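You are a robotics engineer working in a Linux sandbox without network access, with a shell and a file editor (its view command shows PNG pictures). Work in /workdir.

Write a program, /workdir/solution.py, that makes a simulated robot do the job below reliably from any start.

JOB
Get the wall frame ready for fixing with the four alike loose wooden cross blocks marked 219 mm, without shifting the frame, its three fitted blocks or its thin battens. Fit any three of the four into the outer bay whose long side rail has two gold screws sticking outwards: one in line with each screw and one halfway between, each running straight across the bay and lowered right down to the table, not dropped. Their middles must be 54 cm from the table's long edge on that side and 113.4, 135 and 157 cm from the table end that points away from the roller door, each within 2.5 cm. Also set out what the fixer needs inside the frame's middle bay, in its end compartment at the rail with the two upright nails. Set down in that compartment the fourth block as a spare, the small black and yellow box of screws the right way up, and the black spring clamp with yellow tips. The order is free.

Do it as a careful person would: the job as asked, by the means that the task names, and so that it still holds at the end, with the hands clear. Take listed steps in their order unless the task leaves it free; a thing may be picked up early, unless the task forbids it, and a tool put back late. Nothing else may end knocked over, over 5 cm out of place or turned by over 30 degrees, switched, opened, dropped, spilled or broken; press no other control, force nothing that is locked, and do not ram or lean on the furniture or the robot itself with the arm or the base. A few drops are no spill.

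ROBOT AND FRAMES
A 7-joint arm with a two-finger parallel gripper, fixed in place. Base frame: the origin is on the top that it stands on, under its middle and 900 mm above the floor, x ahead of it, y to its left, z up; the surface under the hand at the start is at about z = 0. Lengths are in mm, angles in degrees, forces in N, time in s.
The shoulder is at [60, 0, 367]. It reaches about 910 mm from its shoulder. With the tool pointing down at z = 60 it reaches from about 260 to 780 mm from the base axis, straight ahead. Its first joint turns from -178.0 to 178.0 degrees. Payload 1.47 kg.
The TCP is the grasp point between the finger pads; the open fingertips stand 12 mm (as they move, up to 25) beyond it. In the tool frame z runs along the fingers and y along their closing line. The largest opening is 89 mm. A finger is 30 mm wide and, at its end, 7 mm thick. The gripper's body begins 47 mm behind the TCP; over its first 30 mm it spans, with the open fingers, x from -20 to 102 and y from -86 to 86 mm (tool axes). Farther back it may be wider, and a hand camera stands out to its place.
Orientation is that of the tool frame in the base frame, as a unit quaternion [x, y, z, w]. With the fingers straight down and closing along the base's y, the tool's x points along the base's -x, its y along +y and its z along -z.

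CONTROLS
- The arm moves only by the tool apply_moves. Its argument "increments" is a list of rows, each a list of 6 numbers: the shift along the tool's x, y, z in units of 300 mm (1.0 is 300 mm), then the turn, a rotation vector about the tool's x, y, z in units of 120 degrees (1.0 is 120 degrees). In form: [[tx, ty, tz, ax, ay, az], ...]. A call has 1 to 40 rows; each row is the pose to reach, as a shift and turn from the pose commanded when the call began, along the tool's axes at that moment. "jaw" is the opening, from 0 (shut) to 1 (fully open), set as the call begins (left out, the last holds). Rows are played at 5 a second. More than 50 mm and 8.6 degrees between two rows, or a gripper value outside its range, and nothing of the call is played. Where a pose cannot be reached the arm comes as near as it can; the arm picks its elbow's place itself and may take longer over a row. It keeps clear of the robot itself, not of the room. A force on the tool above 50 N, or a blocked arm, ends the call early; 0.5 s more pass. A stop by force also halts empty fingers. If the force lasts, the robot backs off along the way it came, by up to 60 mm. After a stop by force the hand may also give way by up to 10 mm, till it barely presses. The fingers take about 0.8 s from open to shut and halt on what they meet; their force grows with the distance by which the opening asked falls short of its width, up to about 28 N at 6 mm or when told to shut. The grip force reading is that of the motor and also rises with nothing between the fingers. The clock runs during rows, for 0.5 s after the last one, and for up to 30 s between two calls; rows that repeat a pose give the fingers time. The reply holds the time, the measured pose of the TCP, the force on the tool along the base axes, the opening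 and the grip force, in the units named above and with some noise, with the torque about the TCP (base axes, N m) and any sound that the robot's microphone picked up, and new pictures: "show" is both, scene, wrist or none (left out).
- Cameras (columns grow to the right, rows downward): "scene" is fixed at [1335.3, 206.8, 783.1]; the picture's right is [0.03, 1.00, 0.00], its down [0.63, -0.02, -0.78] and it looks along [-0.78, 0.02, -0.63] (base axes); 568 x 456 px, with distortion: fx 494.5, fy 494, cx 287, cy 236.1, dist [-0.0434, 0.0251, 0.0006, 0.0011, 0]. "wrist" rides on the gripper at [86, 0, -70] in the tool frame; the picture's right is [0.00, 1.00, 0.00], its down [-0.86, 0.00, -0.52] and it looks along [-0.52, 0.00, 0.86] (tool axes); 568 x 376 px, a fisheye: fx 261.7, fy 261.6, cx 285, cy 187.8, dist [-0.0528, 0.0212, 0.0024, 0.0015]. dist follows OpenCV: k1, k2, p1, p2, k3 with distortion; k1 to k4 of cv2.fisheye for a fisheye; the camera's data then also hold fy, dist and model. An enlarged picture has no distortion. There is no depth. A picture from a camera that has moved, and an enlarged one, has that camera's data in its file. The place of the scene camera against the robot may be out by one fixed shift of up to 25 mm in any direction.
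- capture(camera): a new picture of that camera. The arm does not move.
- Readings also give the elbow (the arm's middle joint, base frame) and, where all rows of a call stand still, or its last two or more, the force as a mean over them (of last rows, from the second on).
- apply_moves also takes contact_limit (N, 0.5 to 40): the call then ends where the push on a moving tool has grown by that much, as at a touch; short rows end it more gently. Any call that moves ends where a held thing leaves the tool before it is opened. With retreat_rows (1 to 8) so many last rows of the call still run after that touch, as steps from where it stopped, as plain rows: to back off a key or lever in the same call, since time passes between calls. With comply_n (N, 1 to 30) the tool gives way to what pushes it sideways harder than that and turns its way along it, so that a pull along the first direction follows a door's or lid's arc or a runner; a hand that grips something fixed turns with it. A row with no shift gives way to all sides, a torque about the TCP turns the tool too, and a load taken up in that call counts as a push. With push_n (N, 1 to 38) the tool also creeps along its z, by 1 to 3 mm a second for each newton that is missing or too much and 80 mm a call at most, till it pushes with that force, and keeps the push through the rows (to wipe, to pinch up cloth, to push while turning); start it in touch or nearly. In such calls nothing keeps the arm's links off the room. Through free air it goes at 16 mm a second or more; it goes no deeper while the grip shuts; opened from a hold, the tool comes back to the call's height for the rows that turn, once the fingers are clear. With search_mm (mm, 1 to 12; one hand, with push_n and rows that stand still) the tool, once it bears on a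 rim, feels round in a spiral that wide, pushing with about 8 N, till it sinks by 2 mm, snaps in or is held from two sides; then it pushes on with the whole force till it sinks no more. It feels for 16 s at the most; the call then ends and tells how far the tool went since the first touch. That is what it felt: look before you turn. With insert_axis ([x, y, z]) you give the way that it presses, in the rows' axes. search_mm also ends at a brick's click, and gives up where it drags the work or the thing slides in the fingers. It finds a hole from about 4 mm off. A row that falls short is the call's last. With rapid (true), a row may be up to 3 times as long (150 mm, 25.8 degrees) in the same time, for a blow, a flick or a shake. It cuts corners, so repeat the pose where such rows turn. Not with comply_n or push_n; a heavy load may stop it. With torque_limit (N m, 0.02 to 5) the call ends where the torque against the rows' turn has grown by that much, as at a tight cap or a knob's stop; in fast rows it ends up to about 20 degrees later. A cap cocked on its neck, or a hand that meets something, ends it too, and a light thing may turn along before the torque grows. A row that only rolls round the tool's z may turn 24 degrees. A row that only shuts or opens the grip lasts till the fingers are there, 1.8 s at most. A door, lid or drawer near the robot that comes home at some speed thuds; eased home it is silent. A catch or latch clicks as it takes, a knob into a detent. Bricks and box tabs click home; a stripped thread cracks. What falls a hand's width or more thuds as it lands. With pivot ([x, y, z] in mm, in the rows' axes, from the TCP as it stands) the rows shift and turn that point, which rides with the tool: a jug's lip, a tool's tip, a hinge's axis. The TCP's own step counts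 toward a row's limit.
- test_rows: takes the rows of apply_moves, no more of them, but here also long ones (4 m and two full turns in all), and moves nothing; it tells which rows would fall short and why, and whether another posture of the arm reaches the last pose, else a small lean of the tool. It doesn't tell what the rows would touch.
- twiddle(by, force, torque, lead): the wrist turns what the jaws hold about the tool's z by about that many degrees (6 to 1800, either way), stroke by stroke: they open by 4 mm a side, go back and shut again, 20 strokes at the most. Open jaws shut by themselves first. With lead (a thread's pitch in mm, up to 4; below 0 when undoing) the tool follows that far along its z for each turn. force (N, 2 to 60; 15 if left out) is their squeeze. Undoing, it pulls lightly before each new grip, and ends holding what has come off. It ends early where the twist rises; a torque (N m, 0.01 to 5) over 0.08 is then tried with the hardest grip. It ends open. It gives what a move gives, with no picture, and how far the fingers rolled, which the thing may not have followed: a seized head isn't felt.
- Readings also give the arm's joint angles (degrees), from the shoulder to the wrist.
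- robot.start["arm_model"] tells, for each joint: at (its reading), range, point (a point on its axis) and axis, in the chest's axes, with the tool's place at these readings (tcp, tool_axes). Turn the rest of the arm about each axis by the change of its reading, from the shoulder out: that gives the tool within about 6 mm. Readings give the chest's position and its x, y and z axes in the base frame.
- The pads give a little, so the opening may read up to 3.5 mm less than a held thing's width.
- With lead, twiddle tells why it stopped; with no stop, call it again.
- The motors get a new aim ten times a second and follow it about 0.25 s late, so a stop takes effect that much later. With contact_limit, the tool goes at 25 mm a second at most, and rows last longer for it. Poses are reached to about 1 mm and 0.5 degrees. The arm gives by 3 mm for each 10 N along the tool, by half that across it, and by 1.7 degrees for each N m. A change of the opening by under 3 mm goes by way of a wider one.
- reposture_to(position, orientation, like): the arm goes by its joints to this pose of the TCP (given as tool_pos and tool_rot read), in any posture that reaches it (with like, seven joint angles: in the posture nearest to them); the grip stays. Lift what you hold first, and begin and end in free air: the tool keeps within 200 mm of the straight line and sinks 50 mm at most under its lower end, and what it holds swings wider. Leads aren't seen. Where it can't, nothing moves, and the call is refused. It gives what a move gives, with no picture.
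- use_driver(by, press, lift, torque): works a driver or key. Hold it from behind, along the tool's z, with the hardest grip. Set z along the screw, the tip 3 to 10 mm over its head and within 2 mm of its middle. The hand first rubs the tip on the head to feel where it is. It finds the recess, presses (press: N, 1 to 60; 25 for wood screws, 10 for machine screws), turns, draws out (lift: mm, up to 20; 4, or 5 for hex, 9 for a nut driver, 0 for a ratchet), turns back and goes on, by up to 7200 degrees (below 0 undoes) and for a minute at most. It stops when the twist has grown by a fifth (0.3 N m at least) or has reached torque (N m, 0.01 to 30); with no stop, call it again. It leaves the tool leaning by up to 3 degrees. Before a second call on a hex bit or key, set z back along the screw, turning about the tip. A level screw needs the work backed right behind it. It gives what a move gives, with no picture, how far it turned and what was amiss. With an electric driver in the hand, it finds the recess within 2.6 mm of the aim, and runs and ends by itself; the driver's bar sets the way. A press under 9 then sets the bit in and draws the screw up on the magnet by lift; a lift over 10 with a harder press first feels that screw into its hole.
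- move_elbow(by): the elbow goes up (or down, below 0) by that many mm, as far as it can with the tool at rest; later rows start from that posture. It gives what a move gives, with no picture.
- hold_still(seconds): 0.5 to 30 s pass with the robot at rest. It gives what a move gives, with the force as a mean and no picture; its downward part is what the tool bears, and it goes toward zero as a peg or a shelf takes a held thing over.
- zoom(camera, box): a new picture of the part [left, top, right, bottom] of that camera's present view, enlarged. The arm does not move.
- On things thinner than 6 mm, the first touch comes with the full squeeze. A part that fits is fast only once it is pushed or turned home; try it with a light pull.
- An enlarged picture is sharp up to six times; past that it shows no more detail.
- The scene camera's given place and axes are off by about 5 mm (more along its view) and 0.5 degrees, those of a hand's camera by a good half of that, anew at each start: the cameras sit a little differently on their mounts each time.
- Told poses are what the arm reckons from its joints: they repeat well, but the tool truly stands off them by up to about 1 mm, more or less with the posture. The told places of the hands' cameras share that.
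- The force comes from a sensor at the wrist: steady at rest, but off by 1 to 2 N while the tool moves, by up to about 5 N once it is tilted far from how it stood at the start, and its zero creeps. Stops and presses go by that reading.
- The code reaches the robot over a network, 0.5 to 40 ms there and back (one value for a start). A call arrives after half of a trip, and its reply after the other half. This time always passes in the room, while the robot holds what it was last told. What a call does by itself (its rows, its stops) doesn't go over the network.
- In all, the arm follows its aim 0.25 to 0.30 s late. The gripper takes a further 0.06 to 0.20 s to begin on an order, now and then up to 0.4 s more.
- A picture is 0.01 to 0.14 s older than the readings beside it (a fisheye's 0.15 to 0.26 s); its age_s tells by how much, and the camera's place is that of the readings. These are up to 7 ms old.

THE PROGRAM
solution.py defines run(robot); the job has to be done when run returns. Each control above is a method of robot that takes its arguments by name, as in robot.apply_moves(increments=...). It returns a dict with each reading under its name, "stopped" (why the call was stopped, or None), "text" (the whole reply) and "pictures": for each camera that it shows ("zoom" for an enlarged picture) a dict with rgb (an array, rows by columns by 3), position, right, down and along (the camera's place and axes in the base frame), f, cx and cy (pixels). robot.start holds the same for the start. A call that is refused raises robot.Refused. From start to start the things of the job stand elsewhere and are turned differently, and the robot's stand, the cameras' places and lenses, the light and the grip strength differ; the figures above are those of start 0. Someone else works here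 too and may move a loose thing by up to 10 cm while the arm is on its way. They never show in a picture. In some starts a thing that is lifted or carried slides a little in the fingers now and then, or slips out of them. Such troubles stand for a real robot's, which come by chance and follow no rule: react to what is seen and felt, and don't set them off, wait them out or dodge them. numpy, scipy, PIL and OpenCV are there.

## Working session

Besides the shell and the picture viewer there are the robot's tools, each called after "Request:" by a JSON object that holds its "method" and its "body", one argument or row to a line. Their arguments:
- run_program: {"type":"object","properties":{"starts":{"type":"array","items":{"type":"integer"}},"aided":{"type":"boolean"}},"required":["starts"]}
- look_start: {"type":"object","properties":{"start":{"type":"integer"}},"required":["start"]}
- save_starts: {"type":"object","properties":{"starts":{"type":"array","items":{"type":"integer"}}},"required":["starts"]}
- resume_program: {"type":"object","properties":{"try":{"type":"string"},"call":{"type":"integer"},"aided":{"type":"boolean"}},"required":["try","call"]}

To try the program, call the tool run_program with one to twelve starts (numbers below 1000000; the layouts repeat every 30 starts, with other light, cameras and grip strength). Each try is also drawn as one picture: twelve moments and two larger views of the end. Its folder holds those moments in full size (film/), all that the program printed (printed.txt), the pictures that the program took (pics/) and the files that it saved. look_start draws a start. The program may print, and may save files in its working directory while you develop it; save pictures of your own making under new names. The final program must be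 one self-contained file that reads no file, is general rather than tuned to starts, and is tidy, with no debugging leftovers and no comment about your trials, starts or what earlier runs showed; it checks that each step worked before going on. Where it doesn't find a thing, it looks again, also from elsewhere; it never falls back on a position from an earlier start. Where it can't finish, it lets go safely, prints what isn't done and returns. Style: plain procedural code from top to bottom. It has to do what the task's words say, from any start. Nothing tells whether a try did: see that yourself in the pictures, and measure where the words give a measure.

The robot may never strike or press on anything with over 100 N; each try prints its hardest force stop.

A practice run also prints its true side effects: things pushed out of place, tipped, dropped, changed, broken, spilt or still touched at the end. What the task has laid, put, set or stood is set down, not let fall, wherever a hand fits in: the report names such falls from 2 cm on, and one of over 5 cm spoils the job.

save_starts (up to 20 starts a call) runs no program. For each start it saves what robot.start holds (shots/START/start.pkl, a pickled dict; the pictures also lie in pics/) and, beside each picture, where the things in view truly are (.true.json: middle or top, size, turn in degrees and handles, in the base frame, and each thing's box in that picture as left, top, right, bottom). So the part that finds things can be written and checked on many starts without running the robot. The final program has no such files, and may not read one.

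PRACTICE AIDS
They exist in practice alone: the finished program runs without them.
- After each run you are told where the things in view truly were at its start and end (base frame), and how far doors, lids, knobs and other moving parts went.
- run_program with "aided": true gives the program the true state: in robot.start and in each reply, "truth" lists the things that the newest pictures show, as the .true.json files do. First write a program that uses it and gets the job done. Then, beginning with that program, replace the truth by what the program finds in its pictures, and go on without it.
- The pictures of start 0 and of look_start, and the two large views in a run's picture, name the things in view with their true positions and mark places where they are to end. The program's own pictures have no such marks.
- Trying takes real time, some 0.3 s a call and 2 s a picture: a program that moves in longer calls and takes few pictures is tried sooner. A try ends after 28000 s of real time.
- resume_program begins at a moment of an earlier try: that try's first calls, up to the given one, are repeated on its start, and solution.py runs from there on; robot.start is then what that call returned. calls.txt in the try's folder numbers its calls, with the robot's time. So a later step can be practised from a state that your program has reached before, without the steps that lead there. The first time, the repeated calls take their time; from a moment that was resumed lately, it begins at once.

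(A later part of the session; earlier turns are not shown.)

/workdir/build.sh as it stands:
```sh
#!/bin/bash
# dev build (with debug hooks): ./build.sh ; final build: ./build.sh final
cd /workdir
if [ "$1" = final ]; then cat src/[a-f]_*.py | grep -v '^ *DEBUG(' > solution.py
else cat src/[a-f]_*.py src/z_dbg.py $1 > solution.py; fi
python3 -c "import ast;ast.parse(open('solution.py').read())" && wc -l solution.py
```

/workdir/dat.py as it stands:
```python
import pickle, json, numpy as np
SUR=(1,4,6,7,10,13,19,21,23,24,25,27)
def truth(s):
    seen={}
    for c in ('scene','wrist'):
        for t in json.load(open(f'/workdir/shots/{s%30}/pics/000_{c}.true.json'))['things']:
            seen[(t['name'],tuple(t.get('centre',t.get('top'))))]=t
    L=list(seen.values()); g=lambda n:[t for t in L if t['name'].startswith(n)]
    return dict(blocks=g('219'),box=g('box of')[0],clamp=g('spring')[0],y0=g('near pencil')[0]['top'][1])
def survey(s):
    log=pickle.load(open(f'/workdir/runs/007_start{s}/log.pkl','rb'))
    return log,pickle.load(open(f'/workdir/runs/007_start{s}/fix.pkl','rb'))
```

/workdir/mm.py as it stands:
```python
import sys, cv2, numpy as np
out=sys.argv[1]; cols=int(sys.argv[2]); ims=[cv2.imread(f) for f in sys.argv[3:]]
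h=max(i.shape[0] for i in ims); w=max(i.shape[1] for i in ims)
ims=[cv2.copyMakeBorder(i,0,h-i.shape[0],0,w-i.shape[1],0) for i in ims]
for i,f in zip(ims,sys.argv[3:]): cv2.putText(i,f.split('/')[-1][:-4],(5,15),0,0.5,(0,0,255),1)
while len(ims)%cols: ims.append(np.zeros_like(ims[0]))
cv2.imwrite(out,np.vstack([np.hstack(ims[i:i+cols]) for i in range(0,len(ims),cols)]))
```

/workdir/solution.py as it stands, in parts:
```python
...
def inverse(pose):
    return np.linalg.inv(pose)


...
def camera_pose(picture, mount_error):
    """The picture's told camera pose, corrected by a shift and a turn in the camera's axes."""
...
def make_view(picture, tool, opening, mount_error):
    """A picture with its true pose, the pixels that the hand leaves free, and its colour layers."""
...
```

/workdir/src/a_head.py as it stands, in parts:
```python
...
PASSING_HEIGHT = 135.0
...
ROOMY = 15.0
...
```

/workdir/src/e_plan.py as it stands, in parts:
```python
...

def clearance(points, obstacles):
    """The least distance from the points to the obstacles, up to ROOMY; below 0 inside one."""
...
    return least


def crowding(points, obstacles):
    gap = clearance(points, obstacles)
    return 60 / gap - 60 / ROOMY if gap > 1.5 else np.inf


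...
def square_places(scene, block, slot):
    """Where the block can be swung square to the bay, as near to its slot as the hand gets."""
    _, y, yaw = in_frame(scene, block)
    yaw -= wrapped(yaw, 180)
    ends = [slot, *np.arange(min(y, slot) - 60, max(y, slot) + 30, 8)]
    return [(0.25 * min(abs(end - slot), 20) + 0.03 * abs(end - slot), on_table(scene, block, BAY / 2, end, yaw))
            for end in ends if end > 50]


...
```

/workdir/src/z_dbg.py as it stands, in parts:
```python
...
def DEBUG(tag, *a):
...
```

```bash
cd /workdir
python3 - <<'EOF'
e=open('src/e_plan.py').read()
i=e.index('def clearance'); j=e.index('def crowding')
e=e[:i]+'''def clearance(points, obstacles):
    """The least distance from the points to the obstacles, up to ROOMY; below 0 inside one."""
    points, least = np.ascontiguousarray(points[points[:, 2] < PASSING_HEIGHT].T), ROOMY
    for pose, solid in obstacles if points.size else ():
        local = pose[:3, :3].T @ (points - pose[:3, 3:])
        outside = np.maximum(np.c_[list(solid[0::2])] - local, local - np.c_[list(solid[1::2])])
        farthest = outside.max(0)
        if farthest.min() < least:
            least = min(least, (np.linalg.norm(np.maximum(outside, 0), axis=0) + np.minimum(farthest, 0)).min())
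    return least


'''+e[j:]
e=e.replace('''[(0.25 * min(abs(end - slot), 20) + 0.02 * abs(end - y), on_table''','''[(0.25 * min(abs(end - slot), 20) + 0.03 * abs(end - slot), on_table''')
e=e.replace('np.arange(min(y, slot) - 60, max(y, slot) + 30, 5)]','np.arange(min(y, slot) - 60, max(y, slot) + 30, 8)]').replace('if end > 30]','if end > 50]')
open('src/e_plan.py','w').write(e)
EOF
./build.sh; python3 t_plan.py 0 6 | cut -c1-150
```

```text
1150 solution.py
start 0 229.5
  bring block (605.0 -2.0 22.0|0.0) -> [110. 396.  33.] (0, 30, 18, 0)  clr 15.0 15.0 reach 239 57 2.1s
  square_up block (426.0 625.0 22.0|33.0) -> [110. 384.   0.] (0, 30, 26, 0)  clr 15.0 15.0 reach 78 49 1.0s
  push [110. 384.   0.] [123, 28] 0.0s
  bring block (620.0 -188.0 22.0|-17.0) -> [110. 266.  33.] (0, 30, 0, 0)  clr 15.0 15.0 reach 128 103 0.8s
  square_up block (426.0 495.0 22.0|33.0) -> [110. 270.   0.] (0, 30, 0, 0)  clr 15.0 15.0 reach 103 99 0.1s
  bring block (478.0 -124.0 22.0|0.0) -> [110.  80.  33.] (0, 30, 0, 0)  clr 13.7 15.0 reach 280 238 0.7s
  square_up block (426.0 309.0 22.0|33.0) -> [110. 106.   0.] (0, 30, 0, 0)  clr 15.0 15.0 reach 238 220 1.4s
  push [110. 106.   0.] [189, 233] 0.0s
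  bring box (420.0 -210.0 26.0|0.0) -> [365. 240.  15.] (0, 38, 26, 0)  clr 15.0 15.0 reach 360 24 1.6s
  bring clamp (407.0 65.2 12.0|165.0) -> [355. 100. -90.] (18, 21, 0, 180)  clr 15.0 15.0 reach 371 32 0.9s
  bring block (697.0 136.0 22.0|0.0) -> [275. 140.  90.] (0, 23, 0, 0) roll clr 15.0 6.0 reach 76 74 3.0s
  left []
start 6 129.5
  bring block (629.0 -109.0 22.0|0.0) -> [110. 470.  33.] (0, 30, 18, 0)  clr 15.0 15.0 reach 204 78 3.6s
  square_up block (426.0 600.0 22.0|33.0) -> [110. 490.   0.] (0, 30, 26, 0)  clr 15.0 15.0 reach 100 43 0.4s
  bring block (661.0 -285.0 22.0|-42.0) -> [110. 266.  33.] (0, 30, 10, 0)  clr 15.0 15.0 reach 93 217 2.3s
  square_up block (426.0 395.0 22.0|33.0) -> [110. 270.   0.] (0, 30, 0, 0)  clr 15.0 15.0 reach 179 176 0.0s
  bring block (620.0 -180.0 22.0|0.0) -> [110.  80.  33.] (0, 30, 0, 0)  clr 15.0 15.0 reach 130 294 2.6s
  square_up block (426.0 209.0 22.0|33.0) -> [110. 106.   0.] (0, 30, 0, 0)  clr 15.0 15.0 reach 294 280 1.4s
  push [110. 106.   0.] [254, 289] 0.0s
  bring box (420.0 -310.0 26.0|0.0) -> [365. 240.   0.] (0, 38, 26, 0)  clr 14.5 15.0 reach 298 72 1.1s
  bring clamp (373.4 -169.9 12.0|-70.0) -> [355. 100.  90.] (18, 21, 0, 0)  clr 15.0 15.0 reach 340 58 0.8s
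  bring block (709.0 80.0 22.0|0.0) -> [285. 160.  90.] (0, 17, 0, 0) roll clr 2.9 15.0 reach 68 107 5.3s
  left []
```

Request:
{"method": "run_program", "body": {
  "starts": [0]
}}

```text
start 0: the program ran to its end; ended at 693 s after 420 calls; force stops 0; side effects: none; picture: runs/008_start0/film.png
truly, at the start (base frame, mm): 219 mm wooden cross block middle [697.0, 136.0, 22.0], turned 0.0 degrees; far pencil-marked block position top [426.0, 720.0, 0.0], turned 0.0 degrees; 219 mm wooden cross block middle [605.0, -2.0, 22.0], turned 0.0 degrees; middle pencil-marked block position top [426.0, 500.0, 0.0], turned 0.0 degrees; 219 mm wooden cross block middle [478.0, -124.0, 22.0], turned 0.0 degrees; near pencil-marked block position top [426.0, 280.0, 0.0], turned 0.0 degrees; 219 mm wooden cross block middle [620.0, -188.0, 22.0], turned -17.0 degrees; middle frame bay top [665.0, 410.0, 0.0], turned 0.0 degrees; box of short wood screws middle [420.0, -210.0, 26.0], turned 0.0 degrees; spring clamp middle [401.0, 43.0, 12.0], turned 165.0 degrees; wood screw middle [254.0, 18.0, 7.0], turned -70.0 degrees; wood screw middle [254.0, 67.0, 7.0], turned 101.0 degrees; wood screw middle [218.0, 18.0, 7.0], turned -56.0 degrees; wood screw middle [218.0, 39.0, 7.0], turned 135.0 degrees; wood screw middle [204.0, 9.0, 7.0], turned 114.0 degrees; screw tray middle [215.0, 40.0, 11.0], turned 0.0 degrees
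truly, at the end (base frame, mm): 219 mm wooden cross block middle [426.0, 717.0, 22.0], turned 0.0 degrees; far pencil-marked block position top [426.0, 720.0, 0.0], turned 0.0 degrees; 219 mm wooden cross block middle [426.0, 265.0, 22.0], turned 0.0 degrees; middle pencil-marked block position top [426.0, 500.0, 0.0], turned 0.0 degrees; 219 mm wooden cross block middle [426.0, 284.0, 22.0], turned 0.0 degrees; near pencil-marked block position top [426.0, 280.0, 0.0], turned 0.0 degrees; 219 mm wooden cross block middle [601.0, 430.0, 22.0], turned 90.0 degrees; middle frame bay top [665.0, 410.0, 0.0], turned 0.0 degrees; box of short wood screws middle [684.0, 470.0, 26.0], turned 15.0 degrees; spring clamp middle [693.0, 335.0, 12.0], turned -90.0 degrees; far started screw middle [282.0, 720.0, 26.0], slid to 4.0 (shut 0.0, open 47.0); right case latch middle [135.0, 376.0, 79.0], turned to 0.0 degrees (shut 0.0, open 80.0); misplaced screw middle [410.0, 234.0, 64.0], turned 90.0 degrees; near started screw middle [282.0, 280.0, 26.0], slid to 4.0 (shut 0.0, open 47.0); tool case lid middle [37.0, 498.0, 111.0], turned to -0.0 degrees (shut 0.0, open 115.0); 217 mm wooden cross block middle [665.0, 602.0, 22.0], turned 0.0 degrees
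truly, parts that move: left proud nail slides from 0 (shut) to 22 (open) mm: 0 at the start, 0 to 0 on the way, -0 at the end; right proud nail slides from 0 (shut) to 22 (open) mm: 0 at the start, 0 to 0 on the way, -0 at the end; right case latch turns from 0 (shut) to 80 (open) degrees: 0 at the start, 0 to 0 on the way, 0 at the end; tool case lid turns from 0 (shut) to 115 (open) degrees: -0 at the start, -0 to -0 on the way, -0 at the end; far started screw slides from 0 (shut) to 47 (open) mm: 4 at the start, 4 to 4 on the way, 4 at the end; tool case handle turns from 0 (shut) to 95 (open) degrees: -0 at the start, -0 to -0 on the way, -0 at the end; left case latch turns from 0 (shut) to 80 (open) degrees: 0 at the start, 0 to 0 on the way, 0 at the end; near started screw slides from 0 (shut) to 47 (open) mm: 4 at the start, 4 to 4 on the way, 4 at the end
Not done: the block at 269 mm along the bay, the block at 53 mm along the bay
```

```bash
cd /workdir && wc -l runs/008_start0/debug.txt && head -100 runs/008_start0/debug.txt | cut -c1-190
```

```text
414 runs/008_start0/debug.txt
  jaw 88.8 t1.0 (376.9 -19.1 373.8|180.0)  F[-0.1  0.  -0.1] T[ 0.02 -0.01  0.  ] w88.7 f0  
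  travel t4.2 (555.6 -179.5 300.6|-24.8) err [-0.6  0.1  0.4] 0.23 F[-0.3 -0.1  0.4] T[0.02 0.   0.01] w88.7 f0  
  travel t7.7 (444.3 -146.3 295.9|39.9) err [-0.1  0.3 -0.2] 0.26 F[-0.2 -0.4  0.2] T[ 0.07 -0.03  0.  ] w88.7 f0  
  travel t12.1 (578.2 73.9 300.0|-30.1) err [ 0.1 -0.3 -0.2] 0.17 F[-0.3 -0.1  0.2] T[ 0.04 -0.02  0.01] w88.7 f0  
  travel t16.4 (457.4 159.1 310.3|69.8) err [-0.4  0.1  0.2] 0.24 F[-0.2 -0.1  0.4] T[ 0.01 -0.02 -0.03] w88.7 f0  
  travel t20.1 (514.5 413.6 300.1|20.1) err [-0.1  0.1 -0.1] 0.27 F[-0.3 -0.1  0.2] T[ 0.03 -0.02 -0.02] w88.7 f0  
  travel t23.1 (383.7 517.2 310.5|74.9) err [ 0.5 -0.1  0.4] 0.20 F[-0.3 -0.5  0.2] T[ 0.08 -0.04 -0.01] w88.7 f0  
  found block(477.6 -123.9 22.0|-0.1) q1.00
  found block(696.7 136.2 22.0|0.0) q1.00
  found block(604.9 -1.8 22.0|0.1) q1.00
  found block(619.7 -187.8 22.0|163.0) q0.99
  found box(419.3 -210.2 26.0|1.6) q0.70
  found clamp(403.0 65.0 12.0|165.0) q0.78
  travel t35.1 (225.3 448.7 290.2|-0.1) err [-0.1 -0.3  0.1] 0.26 F[-0.1 -0.2  0.1] T[ 0.03  0.   -0.01] w88.7 f0  
slots [ 53.25 269.25 489.25] [[  1.     0.     0.   315.34]
 [ -0.     1.    -0.   228.96]
 [ -0.     0.     1.     0.  ]
 [  0.     0.     0.     1.  ]] [-1.77  3.36  1.85 -0.27 -0.06 -0.27]
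plan 5.9 ((0, 30, 18, 0), 35, '') (425.9 623.2 22.0|33.0)
STEP bring block(604.9 -1.8 22.0|0.1) q1.00 cpu 11
  jaw 88.8 t38.8 (225.3 448.6 290.3|-0.1)  F[0.1 0.1 0.1] T[-0.02  0.03 -0.02] w88.7 f0  
  travel t41.4 (601.6 -2.2 199.4|0.2) err [-0.2 -0.4  0. ] 0.17 F[-0.2 -0.2  0.4] T[ 0.03  0.01 -0.01] w88.7 f0  
  again block(696.7 136.2 22.0|0.0) q1.00 -> block(697.1 135.5 22.0|-0.1) q1.00
  again block(604.9 -1.8 22.0|0.1) q1.00 -> block(604.2 -2.3 22.0|-0.0) q1.00
  again block(619.7 -187.8 22.0|163.0) q0.99 -> block(619.2 -187.9 22.0|163.0) q1.00
  move t44.7 (600.9 -2.4 101.0|-0.4) err [-0.1 -0.1 -0.4] 0.32 F[-0.3 -0.2  0.3] T[ 0.04 -0.03 -0.01] w35.2 f0  
  again block(697.1 135.5 22.0|-0.1) q1.00 -> block(697.0 134.5 22.0|-0.2) q1.00
  again block(604.2 -2.3 22.0|-0.0) q1.00 -> block(603.5 -2.9 22.0|-0.2) q1.00
  move t46.1 (600.9 -2.0 93.6|0.1) err [0.5 0.9 0.2] 0.27 F[-0.3  0.   0.1] T[ 0.   -0.02 -0.02] w35.2 f0  
  move t49.4 (599.6 -3.4 39.4|-0.3) err [-0.8 -0.5  0. ] 0.22 F[-0.2 -0.4  0.4] T[0.06 0.   0.  ] w35.2 f0  
  jaw 0.0 t50.8 (599.7 -3.4 39.6|-0.3)  F[-0.1 -0.2  0.8] T[ 0.07 -0.18  0.01] w18.9 f28  
  move t54.4 (599.6 -2.9 174.3|-0.4) err [-0.1  0.5 -0.2] 0.11 F[-0.2 -0.2 -0.5] T[ 0.03 -0.01 -0.01] w18.9 f28  
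  travel t56.3 (423.0 621.5 173.8|32.9) err [-0.3  0.  -0.6] 0.07 F[-0.4 -0.5 -0.8] T[ 0.06 -0.02 -0.02] w18.9 f28  
  move t63.6 (423.6 621.3 46.6|32.9) err [ 0.3 -0.2  0.2] 0.07 F[-0.3 -0.3 -0.3] T[ 0.04 -0.01  0.  ] w18.9 f28  
  move t66.4 (423.3 622.3 39.5|32.9) err [0.  0.8 5.1] 0.07 F[0.2 0.1 0.6] T[ 0.1  -0.06  0.  ] w18.9 f28 stopped in row 12: the force on the tool changed by as much as was asked; the comman
  jaw 30.0 t67.6 (423.5 621.3 39.7|32.9)  F[-0.4 -0.4  0.5] T[ 0.04 -0.03 -0.02] w29.9 f0  
  move t70.5 (423.2 621.0 199.3|33.1) err [-0.3 -0.3 -0.4] 0.11 F[-0.4 -0.2  0.4] T[ 0.01 -0.04 -0.02] w29.9 f0  
  jaw 88.8 t72.3 (423.2 621.0 199.1|33.1)  F[-0.4 -0.4  0.4] T[ 0.05 -0.04 -0.01] w88.7 f0  
  again block(425.9 623.2 22.0|33.0) q1.00 -> block(427.4 624.7 22.0|33.0) q1.00
plan 13.3 ((0, 30, 26, 0), 35, '') (425.9 612.7 22.0|-0.0)
STEP square_up block(427.4 624.7 22.0|33.0) q1.00 cpu 12
  jaw 88.8 t74.2 (423.3 621.0 199.1|33.1)  F[-0.5 -0.3  0.3] T[ 0.04 -0.04 -0.02] w88.7 f0  
  travel t75.2 (423.9 622.3 199.6|32.9) err [ 0.2  0.  -0. ] 0.08 F[-0.3 -0.2  0.5] T[ 0.02 -0.01 -0.02] w88.7 f0  
  again block(427.4 624.7 22.0|33.0) q1.00 -> block(427.5 624.7 22.0|33.0) q1.00
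  move t78.4 (423.6 622.1 101.4|32.8) err [-0.2 -0.2 -0.2] 0.20 F[-0.3 -0.4  0.2] T[ 0.07 -0.01 -0.01] w35.2 f0  
  again block(427.5 624.7 22.0|33.0) q1.00 -> block(427.4 624.2 22.0|33.0) q1.00
  move t79.8 (423.8 621.8 93.6|33.3) err [ 0.2  0.  -0. ] 0.29 F[-0.5 -0.1  0.4] T[ 0.   -0.03 -0.01] w35.2 f0  
  move t83.2 (423.7 621.7 40.1|32.8) err [ 0.1 -0.1  0.5] 0.29 F[-0.4 -0.4  0.5] T[ 0.03  0.   -0.01] w35.2 f0  
  jaw 0.0 t84.5 (423.7 621.8 40.2|32.8)  F[-0.5 -0.2  1.1] T[-0.04  0.11 -0.03] w18.9 f28  
  move t86.9 (423.8 621.4 42.1|32.8) err [ 0.1 -0.3 -0.1] 0.00 F[ 0.  -0.1 -0.7] T[ 0.    0.01 -0.01] w18.9 f28  
  move t90.2 (421.6 611.3 41.0|20.2) err [-0.1  0.1 -0.6] 0.36 F[-0.1 -0.3 -0.5] T[ 0.03  0.01 -0.01] w18.9 f28  
swing 20 0.0 1.990865904331397e-05 [ 0.  -0.1  0.2] [ 0.03  0.01 -0.01]
  move t91.8 (421.5 611.4 40.8|16.1) err [-0.1 -0.1 -0.8] 0.26 F[-0.2 -0.4 -0.5] T[0.05 0.   0.01] w18.9 f28  
swing 16 0.0 -0.09996018070013983 [-0.1 -0.2  0.2] [0.05 0.   0.01]
  move t93.4 (421.3 611.7 41.0|13.3) err [-0.3  0.  -0.6] 0.44 F[-0.3 -0.2 -0.4] T[ 0.01  0.   -0.02] w18.9 f28  
swing 13 0.0 -0.19999999603645288 [-0.2  0.   0.3] [ 0.01  0.   -0.02]
  move t94.9 (421.5 611.8 41.1|10.6) err [-0.  -0.1 -0.5] 0.42 F[-0.2 -0.3 -0.5] T[0.05 0.   0.  ] w18.9 f28  
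swing 10.5 0.0 -0.09998008935918314 [-0.1 -0.1  0.2] [0.05 0.   0.  ]
  move t96.3 (421.5 611.8 40.7|8.4) err [-0.  -0.3 -0.9] 0.50 F[-0.2 -0.1 -0.2] T[ 0.02  0.07 -0.01] w18.9 f28  
swing 8 0.0 -0.10001990667726977 [-0.1  0.1  0.5] [ 0.02  0.07 -0.01]
  move t97.8 (421.4 611.8 41.2|5.0) err [-0.1 -0.5 -0.4] 0.22 F[-0.1 -0.1 -0.5] T[ 0.02  0.04 -0.03] w18.9 f28  
swing 5 0.0 -1.9908659043313978e-05 [0.  0.1 0.2] [ 0.02  0.04 -0.03]
  move t99.4 (421.5 612.3 41.3|2.6) err [ 0.  -0.2 -0.3] 0.16 F[-0.1 -0.1 -0.3] T[ 0.01  0.05 -0.01] w18.9 f28  
swing 2.5 0.0 -1.9908659043313978e-05 [0.  0.1 0.4] [ 0.01  0.05 -0.01]
  move t100.7 (421.6 612.3 40.7|0.1) err [ 0.1 -0.4 -0.9] 0.18 F[-0.1 -0.4 -0.3] T[0.07 0.04 0.  ] w18.9 f28  
swing 0 0.0 3.9817318086627955e-05 [ 0.  -0.2  0.4] [0.07 0.04 0.  ]
  move t102.4 (421.6 613.2 40.2|0.1) err [0.1 0.5 5.6] 0.13 F[0.1 0.1 0.7] T[ 0.05  0.13 -0.02] w18.9 f28 stopped in row 6: the force on the tool changed by as much as was asked; the command
  jaw 30.0 t103.7 (421.4 612.7 40.0|0.1)  F[-0.4 -0.4  0.7] T[ 0.08 -0.01  0.01] w29.9 f0  
  move t106.5 (420.6 612.8 199.8|0.1) err [-0.8  0.1 -0.2] 0.00 F[-0.4 -0.4  0.3] T[ 0.06 -0.01  0.  ] w29.9 f0  
  jaw 88.8 t108.0 (420.2 612.4 200.0|0.0)  F[-0.3  0.   0.6] T[ 0.02  0.   -0.02] w88.7 f0  
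  again block(425.9 612.7 22.0|-0.0) q1.00 -> block(427.3 613.3 22.0|0.2) q1.00
STEP push_home block(427.3 613.3 22.0|0.2) q1.00 cpu 13
  jaw 80.0 t109.3 (420.2 612.4 199.9|0.0)  F[-0.1 -0.1  0.4] T[ 0.03  0.04 -0.03] w80.1 f0  
  travel t113.0 (425.8 568.0 164.6|89.9) err [-0.1  0.   0.1] 0.15 F[-0.3 -0.1  0.5] T[-0.03 -0.04 -0.05] w80.1 f0  
  move t120.8 (426.3 567.9 25.2|89.9) err [ 0.4 -0.1  0. ] 0.15 F[-0.3 -0.3  0.6] T[ 0.   -0.04 -0.05] w80.1 f0  
  move t126.7 (425.3 686.3 24.4|90.3) err [-0.6 -0.6 -0.8] 0.31 F[-0.1 -0.4  0.4] T[ 0.02 -0.01 -0.03] w80.1 f0  
  move t128.1 (425.6 677.0 24.4|90.3) err [0.3 0.7 0. ] 0.16 F[-0.3 -0.2  0.5] T[ 0.   -0.02 -0.05] w80.1 f0  
  move t130.8 (425.6 676.7 184.5|90.3) err [ 0.  -0.3  0.1] 0.00 F[-0.1 -0.1  0.5] T[-0.02  0.   -0.04] w80.1 f0  
  jaw 88.8 t132.2 (425.6 676.7 184.4|90.3)  F[-0.1 -0.2  0.5] T[-0.03 -0.01 -0.04] w88.7 f0  
  again block(425.9 718.2 22.0|-0.0) q1.00 -> None
  found block(425.5 716.7 22.0|0.0) q1.00
  jaw 88.8 t134.1 (425.6 676.7 184.4|90.3)  F[-0.1 -0.4  0.5] T[ 0.    0.   -0.03] w88.7 f0  
  travel t136.5 (556.2 -179.1 300.3|-25.0) err [0.  0.5 0.1] 0.05 F[ 0.1 -0.4  0.6] T[0.08 0.07 0.  ] w88.7 f0  
  travel t139.9 (444.4 -146.5 295.9|39.9) err [-0.   0.1 -0.2] 0.15 F[ 0.  -0.2  0.6] T[ 0.02  0.02 -0.01] w88.7 f0  
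  travel t144.3 (578.3 73.7 300.2|-29.6) err [ 0.2 -0.5 -0. ] 0.33 F[-0.1 -0.4  0.4] T[0.07 0.01 0.  ] w88.7 f0  
  travel t148.6 (458.0 158.7 309.7|70.0) err [ 0.2 -0.3 -0.4] 0.25 F[-0.1 -0.3  0.6] T[ 0.02  0.01 -0.02] w88.7 f0  
  travel t152.4 (514.5 413.6 300.2|20.2) err [-0.1  0.1 -0. ] 0.22 F[ 0.1 -0.6  0.4] T[0.07 0.05 0.03] w88.7 f0  
  travel t155.4 (383.6 517.7 309.7|75.0) err [ 0.4  0.4 -0.4] 0.19 F[ 0.1 -0.3  0.4] T[0.04 0.02 0.  ] w88.7 f0  
  again block(477.6 -123.9 22.0|-0.1) q1.00 -> block(477.6 -123.8 22.0|-0.1) q1.00
  again block(697.0 134.5 22.0|-0.2) q1.00 -> block(696.7 136.2 22.0|0.0) q1.00
  again block(619.2 -187.9 22.0|163.0) q1.00 -> block(619.8 -187.7 22.0|163.0) q1.00
  again box(419.3 -210.2 26.0|1.6) q0.70 -> box(419.1 -210.0 26.0|1.3) q0.71
  again clamp(403.0 65.0 12.0|165.0) q0.78 -> clamp(404.0 65.0 12.0|165.0) q0.78
  again block(425.5 716.7 22.0|0.0) q1.00 -> block(427.1 716.8 22.0|0.1) q1.00
plan 1.8 ((0, 30, 0, 180), 35, '') (425.9 493.2 22.0|-147.0)
STEP bring block(619.8 -187.7 22.0|163.0) q1.00 cpu 16
  jaw 88.8 t158.9 (383.6 517.7 309.7|75.0)  F[ 0.1 -0.4  0.5] T[0.04 0.01 0.  ] w88.7 f0  
  travel t161.3 (619.6 -187.7 198.5|-17.1) err [-0.2  0.  -0.6] 0.28 F[ 0.2 -0.2  0.6] T[ 0.04  0.03 -0.01] w88.7 f0  
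  again block(477.6 -123.8 22.0|-0.1) q1.00 -> block(477.6 -124.0 22.0|-0.1) q1.00
  again block(619.8 -187.7 22.0|163.0) q1.00 -> block(619.1 -187.9 22.0|162.9) q1.00
```

View /workdir/runs/008_start0/film.png

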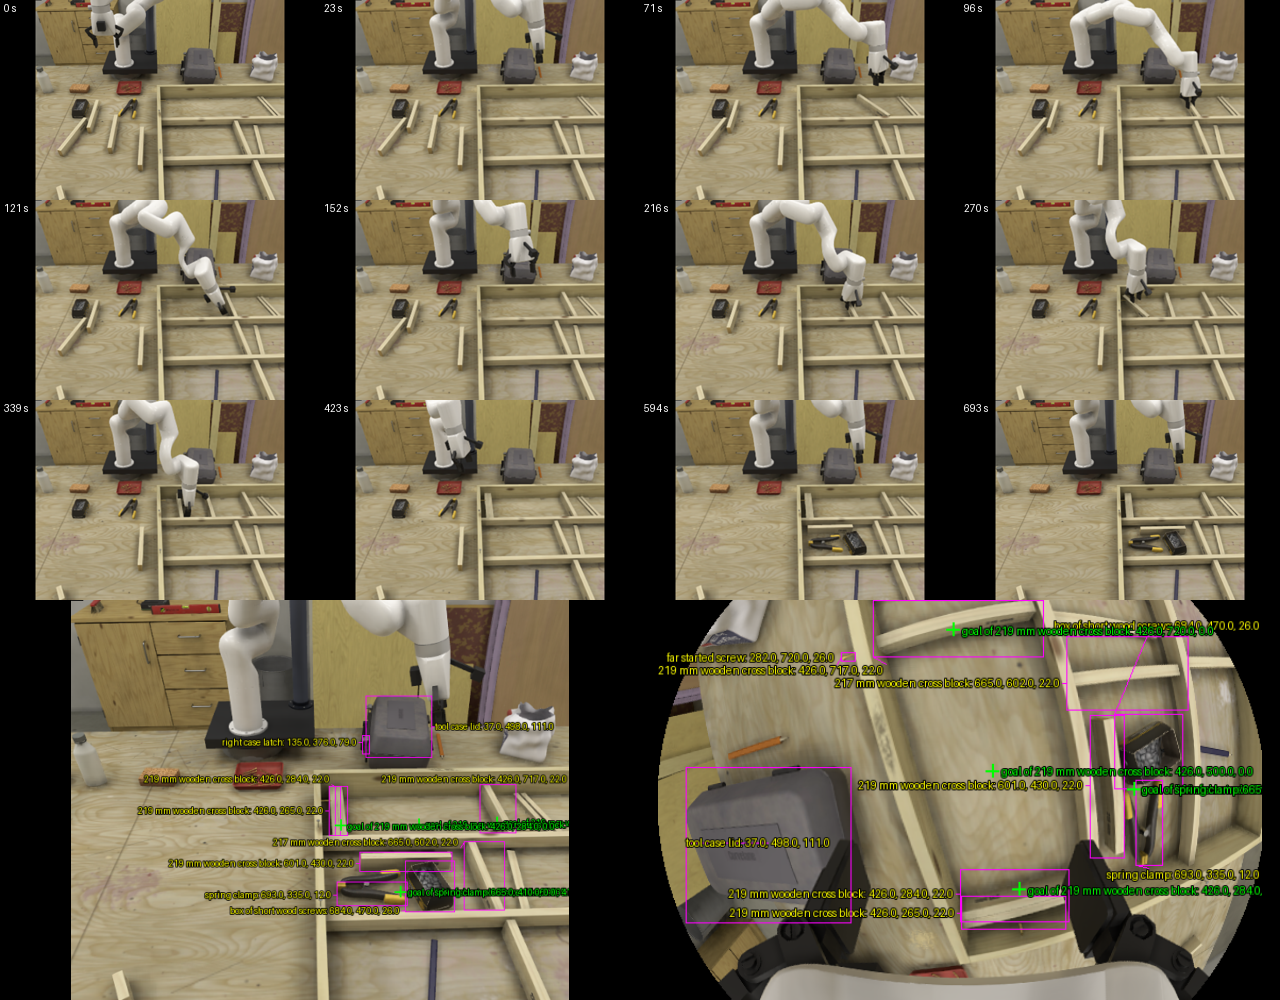

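```bash
cd /workdir && tail -n +101 runs/008_start0/debug.txt | grep -v -E '^  (travel|move|jaw)|^swing' | awk '!(/again/ && /q1.00$/) && !(/again (box|clamp)/ && !/None/)' | cut -c1-150; ls runs/008_start0/pics/*.png | wc -l; ls -la --time-style=full-iso runs/008_start0 | head -12; grep stopped runs/008_start0/debug.txt | head -1
```

```text
plan 2.4 ((0, 30, 0, 180), 35, '') (425.9 498.2 22.0|180.0)
STEP square_up block(426.3 493.1 22.0|-146.8) q1.00 cpu 16
plan 2.2 ((0, 30, 0, 0), 35, '') (425.9 307.2 22.0|33.0)
STEP bring block(477.6 -124.0 22.0|-0.1) q1.00 cpu 17
plan 7.8 ((0, 30, 0, 0), 35, '') (425.9 334.2 22.0|-0.0)
STEP square_up block(426.8 308.4 22.0|33.1) q1.00 cpu 19
  again clamp(400.0 69.0 12.0|165.0) q0.81 -> None
  found clamp(404.0 65.0 12.0|165.0) q0.79
STEP push_home block(427.4 334.8 22.0|0.1) q1.00 cpu 24
  again block(425.8 282.2 22.0|-0.0) q1.00 -> None
  found block(425.8 283.3 22.0|-0.1) q1.00
  again block(425.8 283.3 22.0|-0.1) q1.00 -> None
  found block(428.0 498.9 22.0|-0.3) q1.00
STEP push_home block(428.0 498.9 22.0|-0.3) q1.00 cpu 31
  again block(425.8 282.2 22.0|-0.0) q1.00 -> None
  found block(426.4 262.9 22.0|0.5) q1.00
  again block(428.1 498.9 22.0|179.7) q1.00 -> None
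  again block(427.4 716.7 22.0|0.1) q1.00 -> block(431.2 716.7 22.0|0.1) q0.85
  again block(426.4 262.9 22.0|0.5) q1.00 -> block(432.4 263.3 22.0|0.0) q0.92
  found block(696.6 136.2 22.0|0.1) q1.00
plan 10.6 ((0, 38, 26, 0), 88, '') (680.4 468.9 26.0|15.0)
STEP bring box(419.1 -210.1 26.0|0.5) q0.71 cpu 38
plan 10.2 ((18, 21, 0, 180), 77, '') (670.4 328.9 12.0|-90.0)
STEP bring clamp(401.0 65.0 12.0|159.0) q0.57 cpu 41
plan 20.9 ((0, 17, 0, 0), 35, '') (590.4 368.9 22.0|90.0)
STEP bring block(697.9 136.1 22.0|0.3) q1.00 cpu 49
  again block(432.4 263.3 22.0|0.0) q0.92 -> None
  found block(590.5 368.9 22.0|90.1) q1.00
plan 6.3 ((0, 30, 0, 0), 40, 'rolled') (425.9 493.2 22.0|33.0)
STEP bring block(696.4 135.7 22.0|-0.1) q1.00 cpu 53
  again clamp(672.4 328.9 12.0|-90.0) q0.74 -> None
  again block(696.4 135.7 22.0|-0.1) q1.00 -> None
  found block(589.8 369.7 22.0|90.3) q1.00
  found clamp(667.7 345.2 12.0|-91.0) q0.62
plan 16.0 ((0, 23, 0, 0), 29, '') (425.9 493.2 22.0|33.0)
STEP bring block(589.9 369.3 22.0|90.2) q1.00 cpu 64
  again block(590.8 369.2 22.0|90.1) q1.00 -> None
  again block(590.8 369.3 22.0|90.1) q1.00 -> None
  found block(426.0 493.4 22.0|32.9) q1.00
  found block(426.6 716.6 22.0|0.0) q1.00
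plan 17.8 ((0, 30, 18, 0), 35, '') (600.4 428.9 22.0|90.0)
STEP bring block(426.0 493.4 22.0|32.9) q1.00 cpu 70
  again block(425.6 492.5 22.0|33.0) q1.00 -> None
  found block(600.4 429.7 22.0|90.0) q1.00
108
total 1548
drwxr-xr-x  4 agent agent    4096 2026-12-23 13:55:24.754552832 +0000 .
drwxr-xr-x 19 agent agent    4096 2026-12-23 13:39:01.302596998 +0000 ..
-rw-r--r--  1 agent agent    9453 1970-01-01 00:00:00.000000000 +0000 calls.txt
-rw-r--r--  1 agent agent   39645 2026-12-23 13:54:35.710555035 +0000 debug.txt
drwxr-xr-x  2 agent agent    4096 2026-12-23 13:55:24.658552837 +0000 film
-rw-r--r--  1 agent agent 1442579 1970-01-01 00:00:00.000000000 +0000 film.png
drwxr-xr-x  2 agent agent   12288 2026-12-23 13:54:27.507677021 +0000 pics
-rw-r--r--  1 agent agent      78 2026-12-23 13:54:35.726555034 +0000 printed.txt
-rw-r--r--  1 agent agent   53510 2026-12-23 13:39:01.310908030 +0000 solution.py
  move t66.4 (423.3 622.3 39.5|32.9) err [0.  0.8 5.1] 0.07 F[0.2 0.1 0.6] T[ 0.1  -0.06  0.  ] w18.9 f28 stopped in row 12: the force on the tool changed by as much as was asked; the commanded pose now lies on the row's line, as far along as the tool got 
```

```bash
cd /workdir && head -c 700 runs/008_start0/calls.txt; echo; ls runs/008_start0/pics/*.png | xargs -n1 basename | cut -c1-3 | tr '\n' ' '; cat runs/008_start0/pics/033_wrist.json 2>/dev/null | head -c 600; cat > rp.py <<'EOF'
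import json,glob,os
exec(open('/workdir/solution.py').read())
def DEBUG(*a): pass
np.set_printoptions(precision=2,suppress=True,linewidth=200)
_ax=np.array([[0,1,0],[-0.8557,0,-0.5175],[-0.5175,0,0.8557]]).T
CIT=np.eye(4); CIT[:3,:3]=Rotation.from_matrix(_ax).as_matrix(); CIT[:3,3]=(86,0,-70)
def pic(run,n):
    f=glob.glob(f'/workdir/runs/{run}/pics/{n:03d}_*.png')[0]
    p=json.load(open(f[:-4]+'.json')); p['rgb']=cv2.imread(f)[...,::-1].copy(); return p
def view(run,n,opening=88.8,err=np.zeros(6)):
    p=pic(run,n); tool=camera_pose(p,np.zeros(6))@inverse(CIT)
    return make_view(p,tool,opening,np.array(err))
def listing(run):
    for f in sorted(glob.glob(f'/workdir/runs/{run}/pics/*_wrist.json')):
        p=json.load(open(f)); print(os.path.basename(f)[:3],np.round((camera_pose(p,np.zeros(6))@inverse(CIT))[:3,3]).astype(int).tolist(),end=' ')
EOF
python3 -c "
from rp import *
listing('008_start0')"
```

```text
1 1.0 s apply_moves
2 4.2 s reposture_to
3 5.2 s hold_still
4 5.2 s capture
5 7.7 s reposture_to
6 8.7 s hold_still
7 8.7 s capture
8 12.1 s reposture_to
9 13.1 s hold_still
10 13.1 s capture
11 16.4 s reposture_to
12 17.4 s hold_still
13 17.4 s capture
14 20.1 s reposture_to
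15 21.1 s hold_still
16 21.1 s capture
17 23.1 s reposture_to
18 24.1 s hold_still
19 24.1 s capture
20 35.1 s reposture_to
21 36.1 s hold_still
22 36.1 s zoom
23 36.1 s zoom
24 36.2 s zoom
25 38.8 s apply_moves
26 41.4 s reposture_to
27 42.4 s hold_still
28 42.4 s capture
29 44.7 s apply_moves
30 44.7 s capture
31 46.1 s apply_moves
32 49.4 s apply_moves
33 50.8 s apply_moves
34 51.8 s hold_still
35 51.8 s capture
36 5
000 000 005 008 012 016 019 023 027 028 029 034 036 042 044 048 056 061 063 087 099 104 107 111 114 118 121 126 128 134 136 139 146 151 153 175 179 181 187 189 192 199 203 206 226 231 234 237 240 244 247 257 261 265 268 271 274 277 288 292 295 298 302 305 308 312 315 320 322 325 332 336 338 343 345 349 355 359 362 367 369 372 378 383 387 390 393 396 399 402 407 409 414 416 419 426 430 432 437 439 442 449 453 456 459 462 465 468 000 [377, -19, 374] 005 [556, -179, 301] 008 [445, -146, 296] 012 [579, 74, 300] 016 [458, 160, 310] 019 [515, 414, 300] 023 [384, 518, 311] 034 [602, -2, 199] 036 [601, -2, 101] 042 [601, -3, 40] 044 [600, -3, 174] 048 [424, 622, 174] 056 [424, 621, 199] 061 [425, 623, 200] 063 [424, 623, 102] 087 [421, 613, 200] 099 [426, 677, 185] 104 [557, -179, 301] 107 [445, -146, 296] 111 [579, 74, 301] 114 [458, 159, 310] 118 [515, 414, 301] 121 [384, 518, 310] 126 [620, -188, 199] 128 [620, -188, 102] 134 [620, -188, 39] 136 [619, -188, 175] 139 [427, 494, 174] 146 [426, 493, 199] 151 [427, 493, 199] 153 [427, 493, 102] 175 [427, 498, 199] 179 [479, -123, 199] 181 [477, -125, 102] 187 [477, -123, 39] 189 [478, -123, 175] 192 [426, 307, 174] 199 [427, 308, 199] 203 [427, 309, 199] 206 [428, 309, 101] 226 [426, 335, 199] 231 [557, -180, 300] 234 [445, -146, 296] 237 [579, 74, 300] 240 [458, 159, 310] 244 [515, 414, 300] 247 [383, 517, 310] 257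 [426, 318, 178] 261 [557, -178, 301] 265 [445, -146, 296] 268 [579, 74, 301] 271 [458, 160, 310] 274 [515, 414, 300] 277 [384, 518, 310] 288 [427, 318, 179] 292 [557, -179, 301] 295 [445, -147, 296] 298 [579, 74, 300] 302 [458, 159, 310] 305 [515, 413, 300] 308 [384, 518, 310] 312 [420, -210, 196] 315 [413, -212, 98] 320 [417, -212, 36] 322 [417, -211, 171] 325 [681, 469, 171] 332 [681, 469, 196] 336 [385, 71, 185] 338 [386, 70, 88] 343 [383, 70, 26] 345 [384, 71, 160] 349 [670, 311, 160] 355 [670, 311, 185] 359 [698, 136, 213] 362 [697, 136, 114] 367 [698, 136, 52] 369 [697, 136, 188] 372 [591, 369, 187] 378 [590, 370, 212] 383 [697, 134, 199] 387 [557, -179, 300] 390 [445, -146, 297] 393 [579, 74, 300] 396 [458, 159, 310] 399 [516, 414, 300] 402 [384, 518, 311] 407 [591, 369, 206] 409 [591, 370, 108] 414 [591, 370, 46] 416 [591, 369, 181] 419 [427, 494, 181] 426 [426, 494, 206] 430 [424, 492, 200] 432 [424, 492, 101] 437 [424, 491, 40] 439 [424, 491, 174] 442 [601, 426, 175] 449 [601, 426, 200] 453 [557, -180, 301] 456 [445, -146, 297] 459 [579, 74, 301] 462 [458, 159, 311] 465 [515, 413, 301] 468 [383, 518, 310] 
```

```bash
cd /workdir && P=runs/008_start0/pics && python3 mm.py v/a.png 3 $P/034_wrist.png $P/036_wrist.png $P/042_wrist.png $P/099_wrist.png $P/257_wrist.png $P/134_wrist.png $P/338_wrist.png $P/378_wrist.png $P/322_wrist.png && python3 -c "
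import cv2; i=cv2.imread('v/a.png'); cv2.imwrite('v/a.png',cv2.resize(i,None,fx=0.85,fy=0.85,interpolation=cv2.INTER_AREA))"
```

```text
(no output)
```

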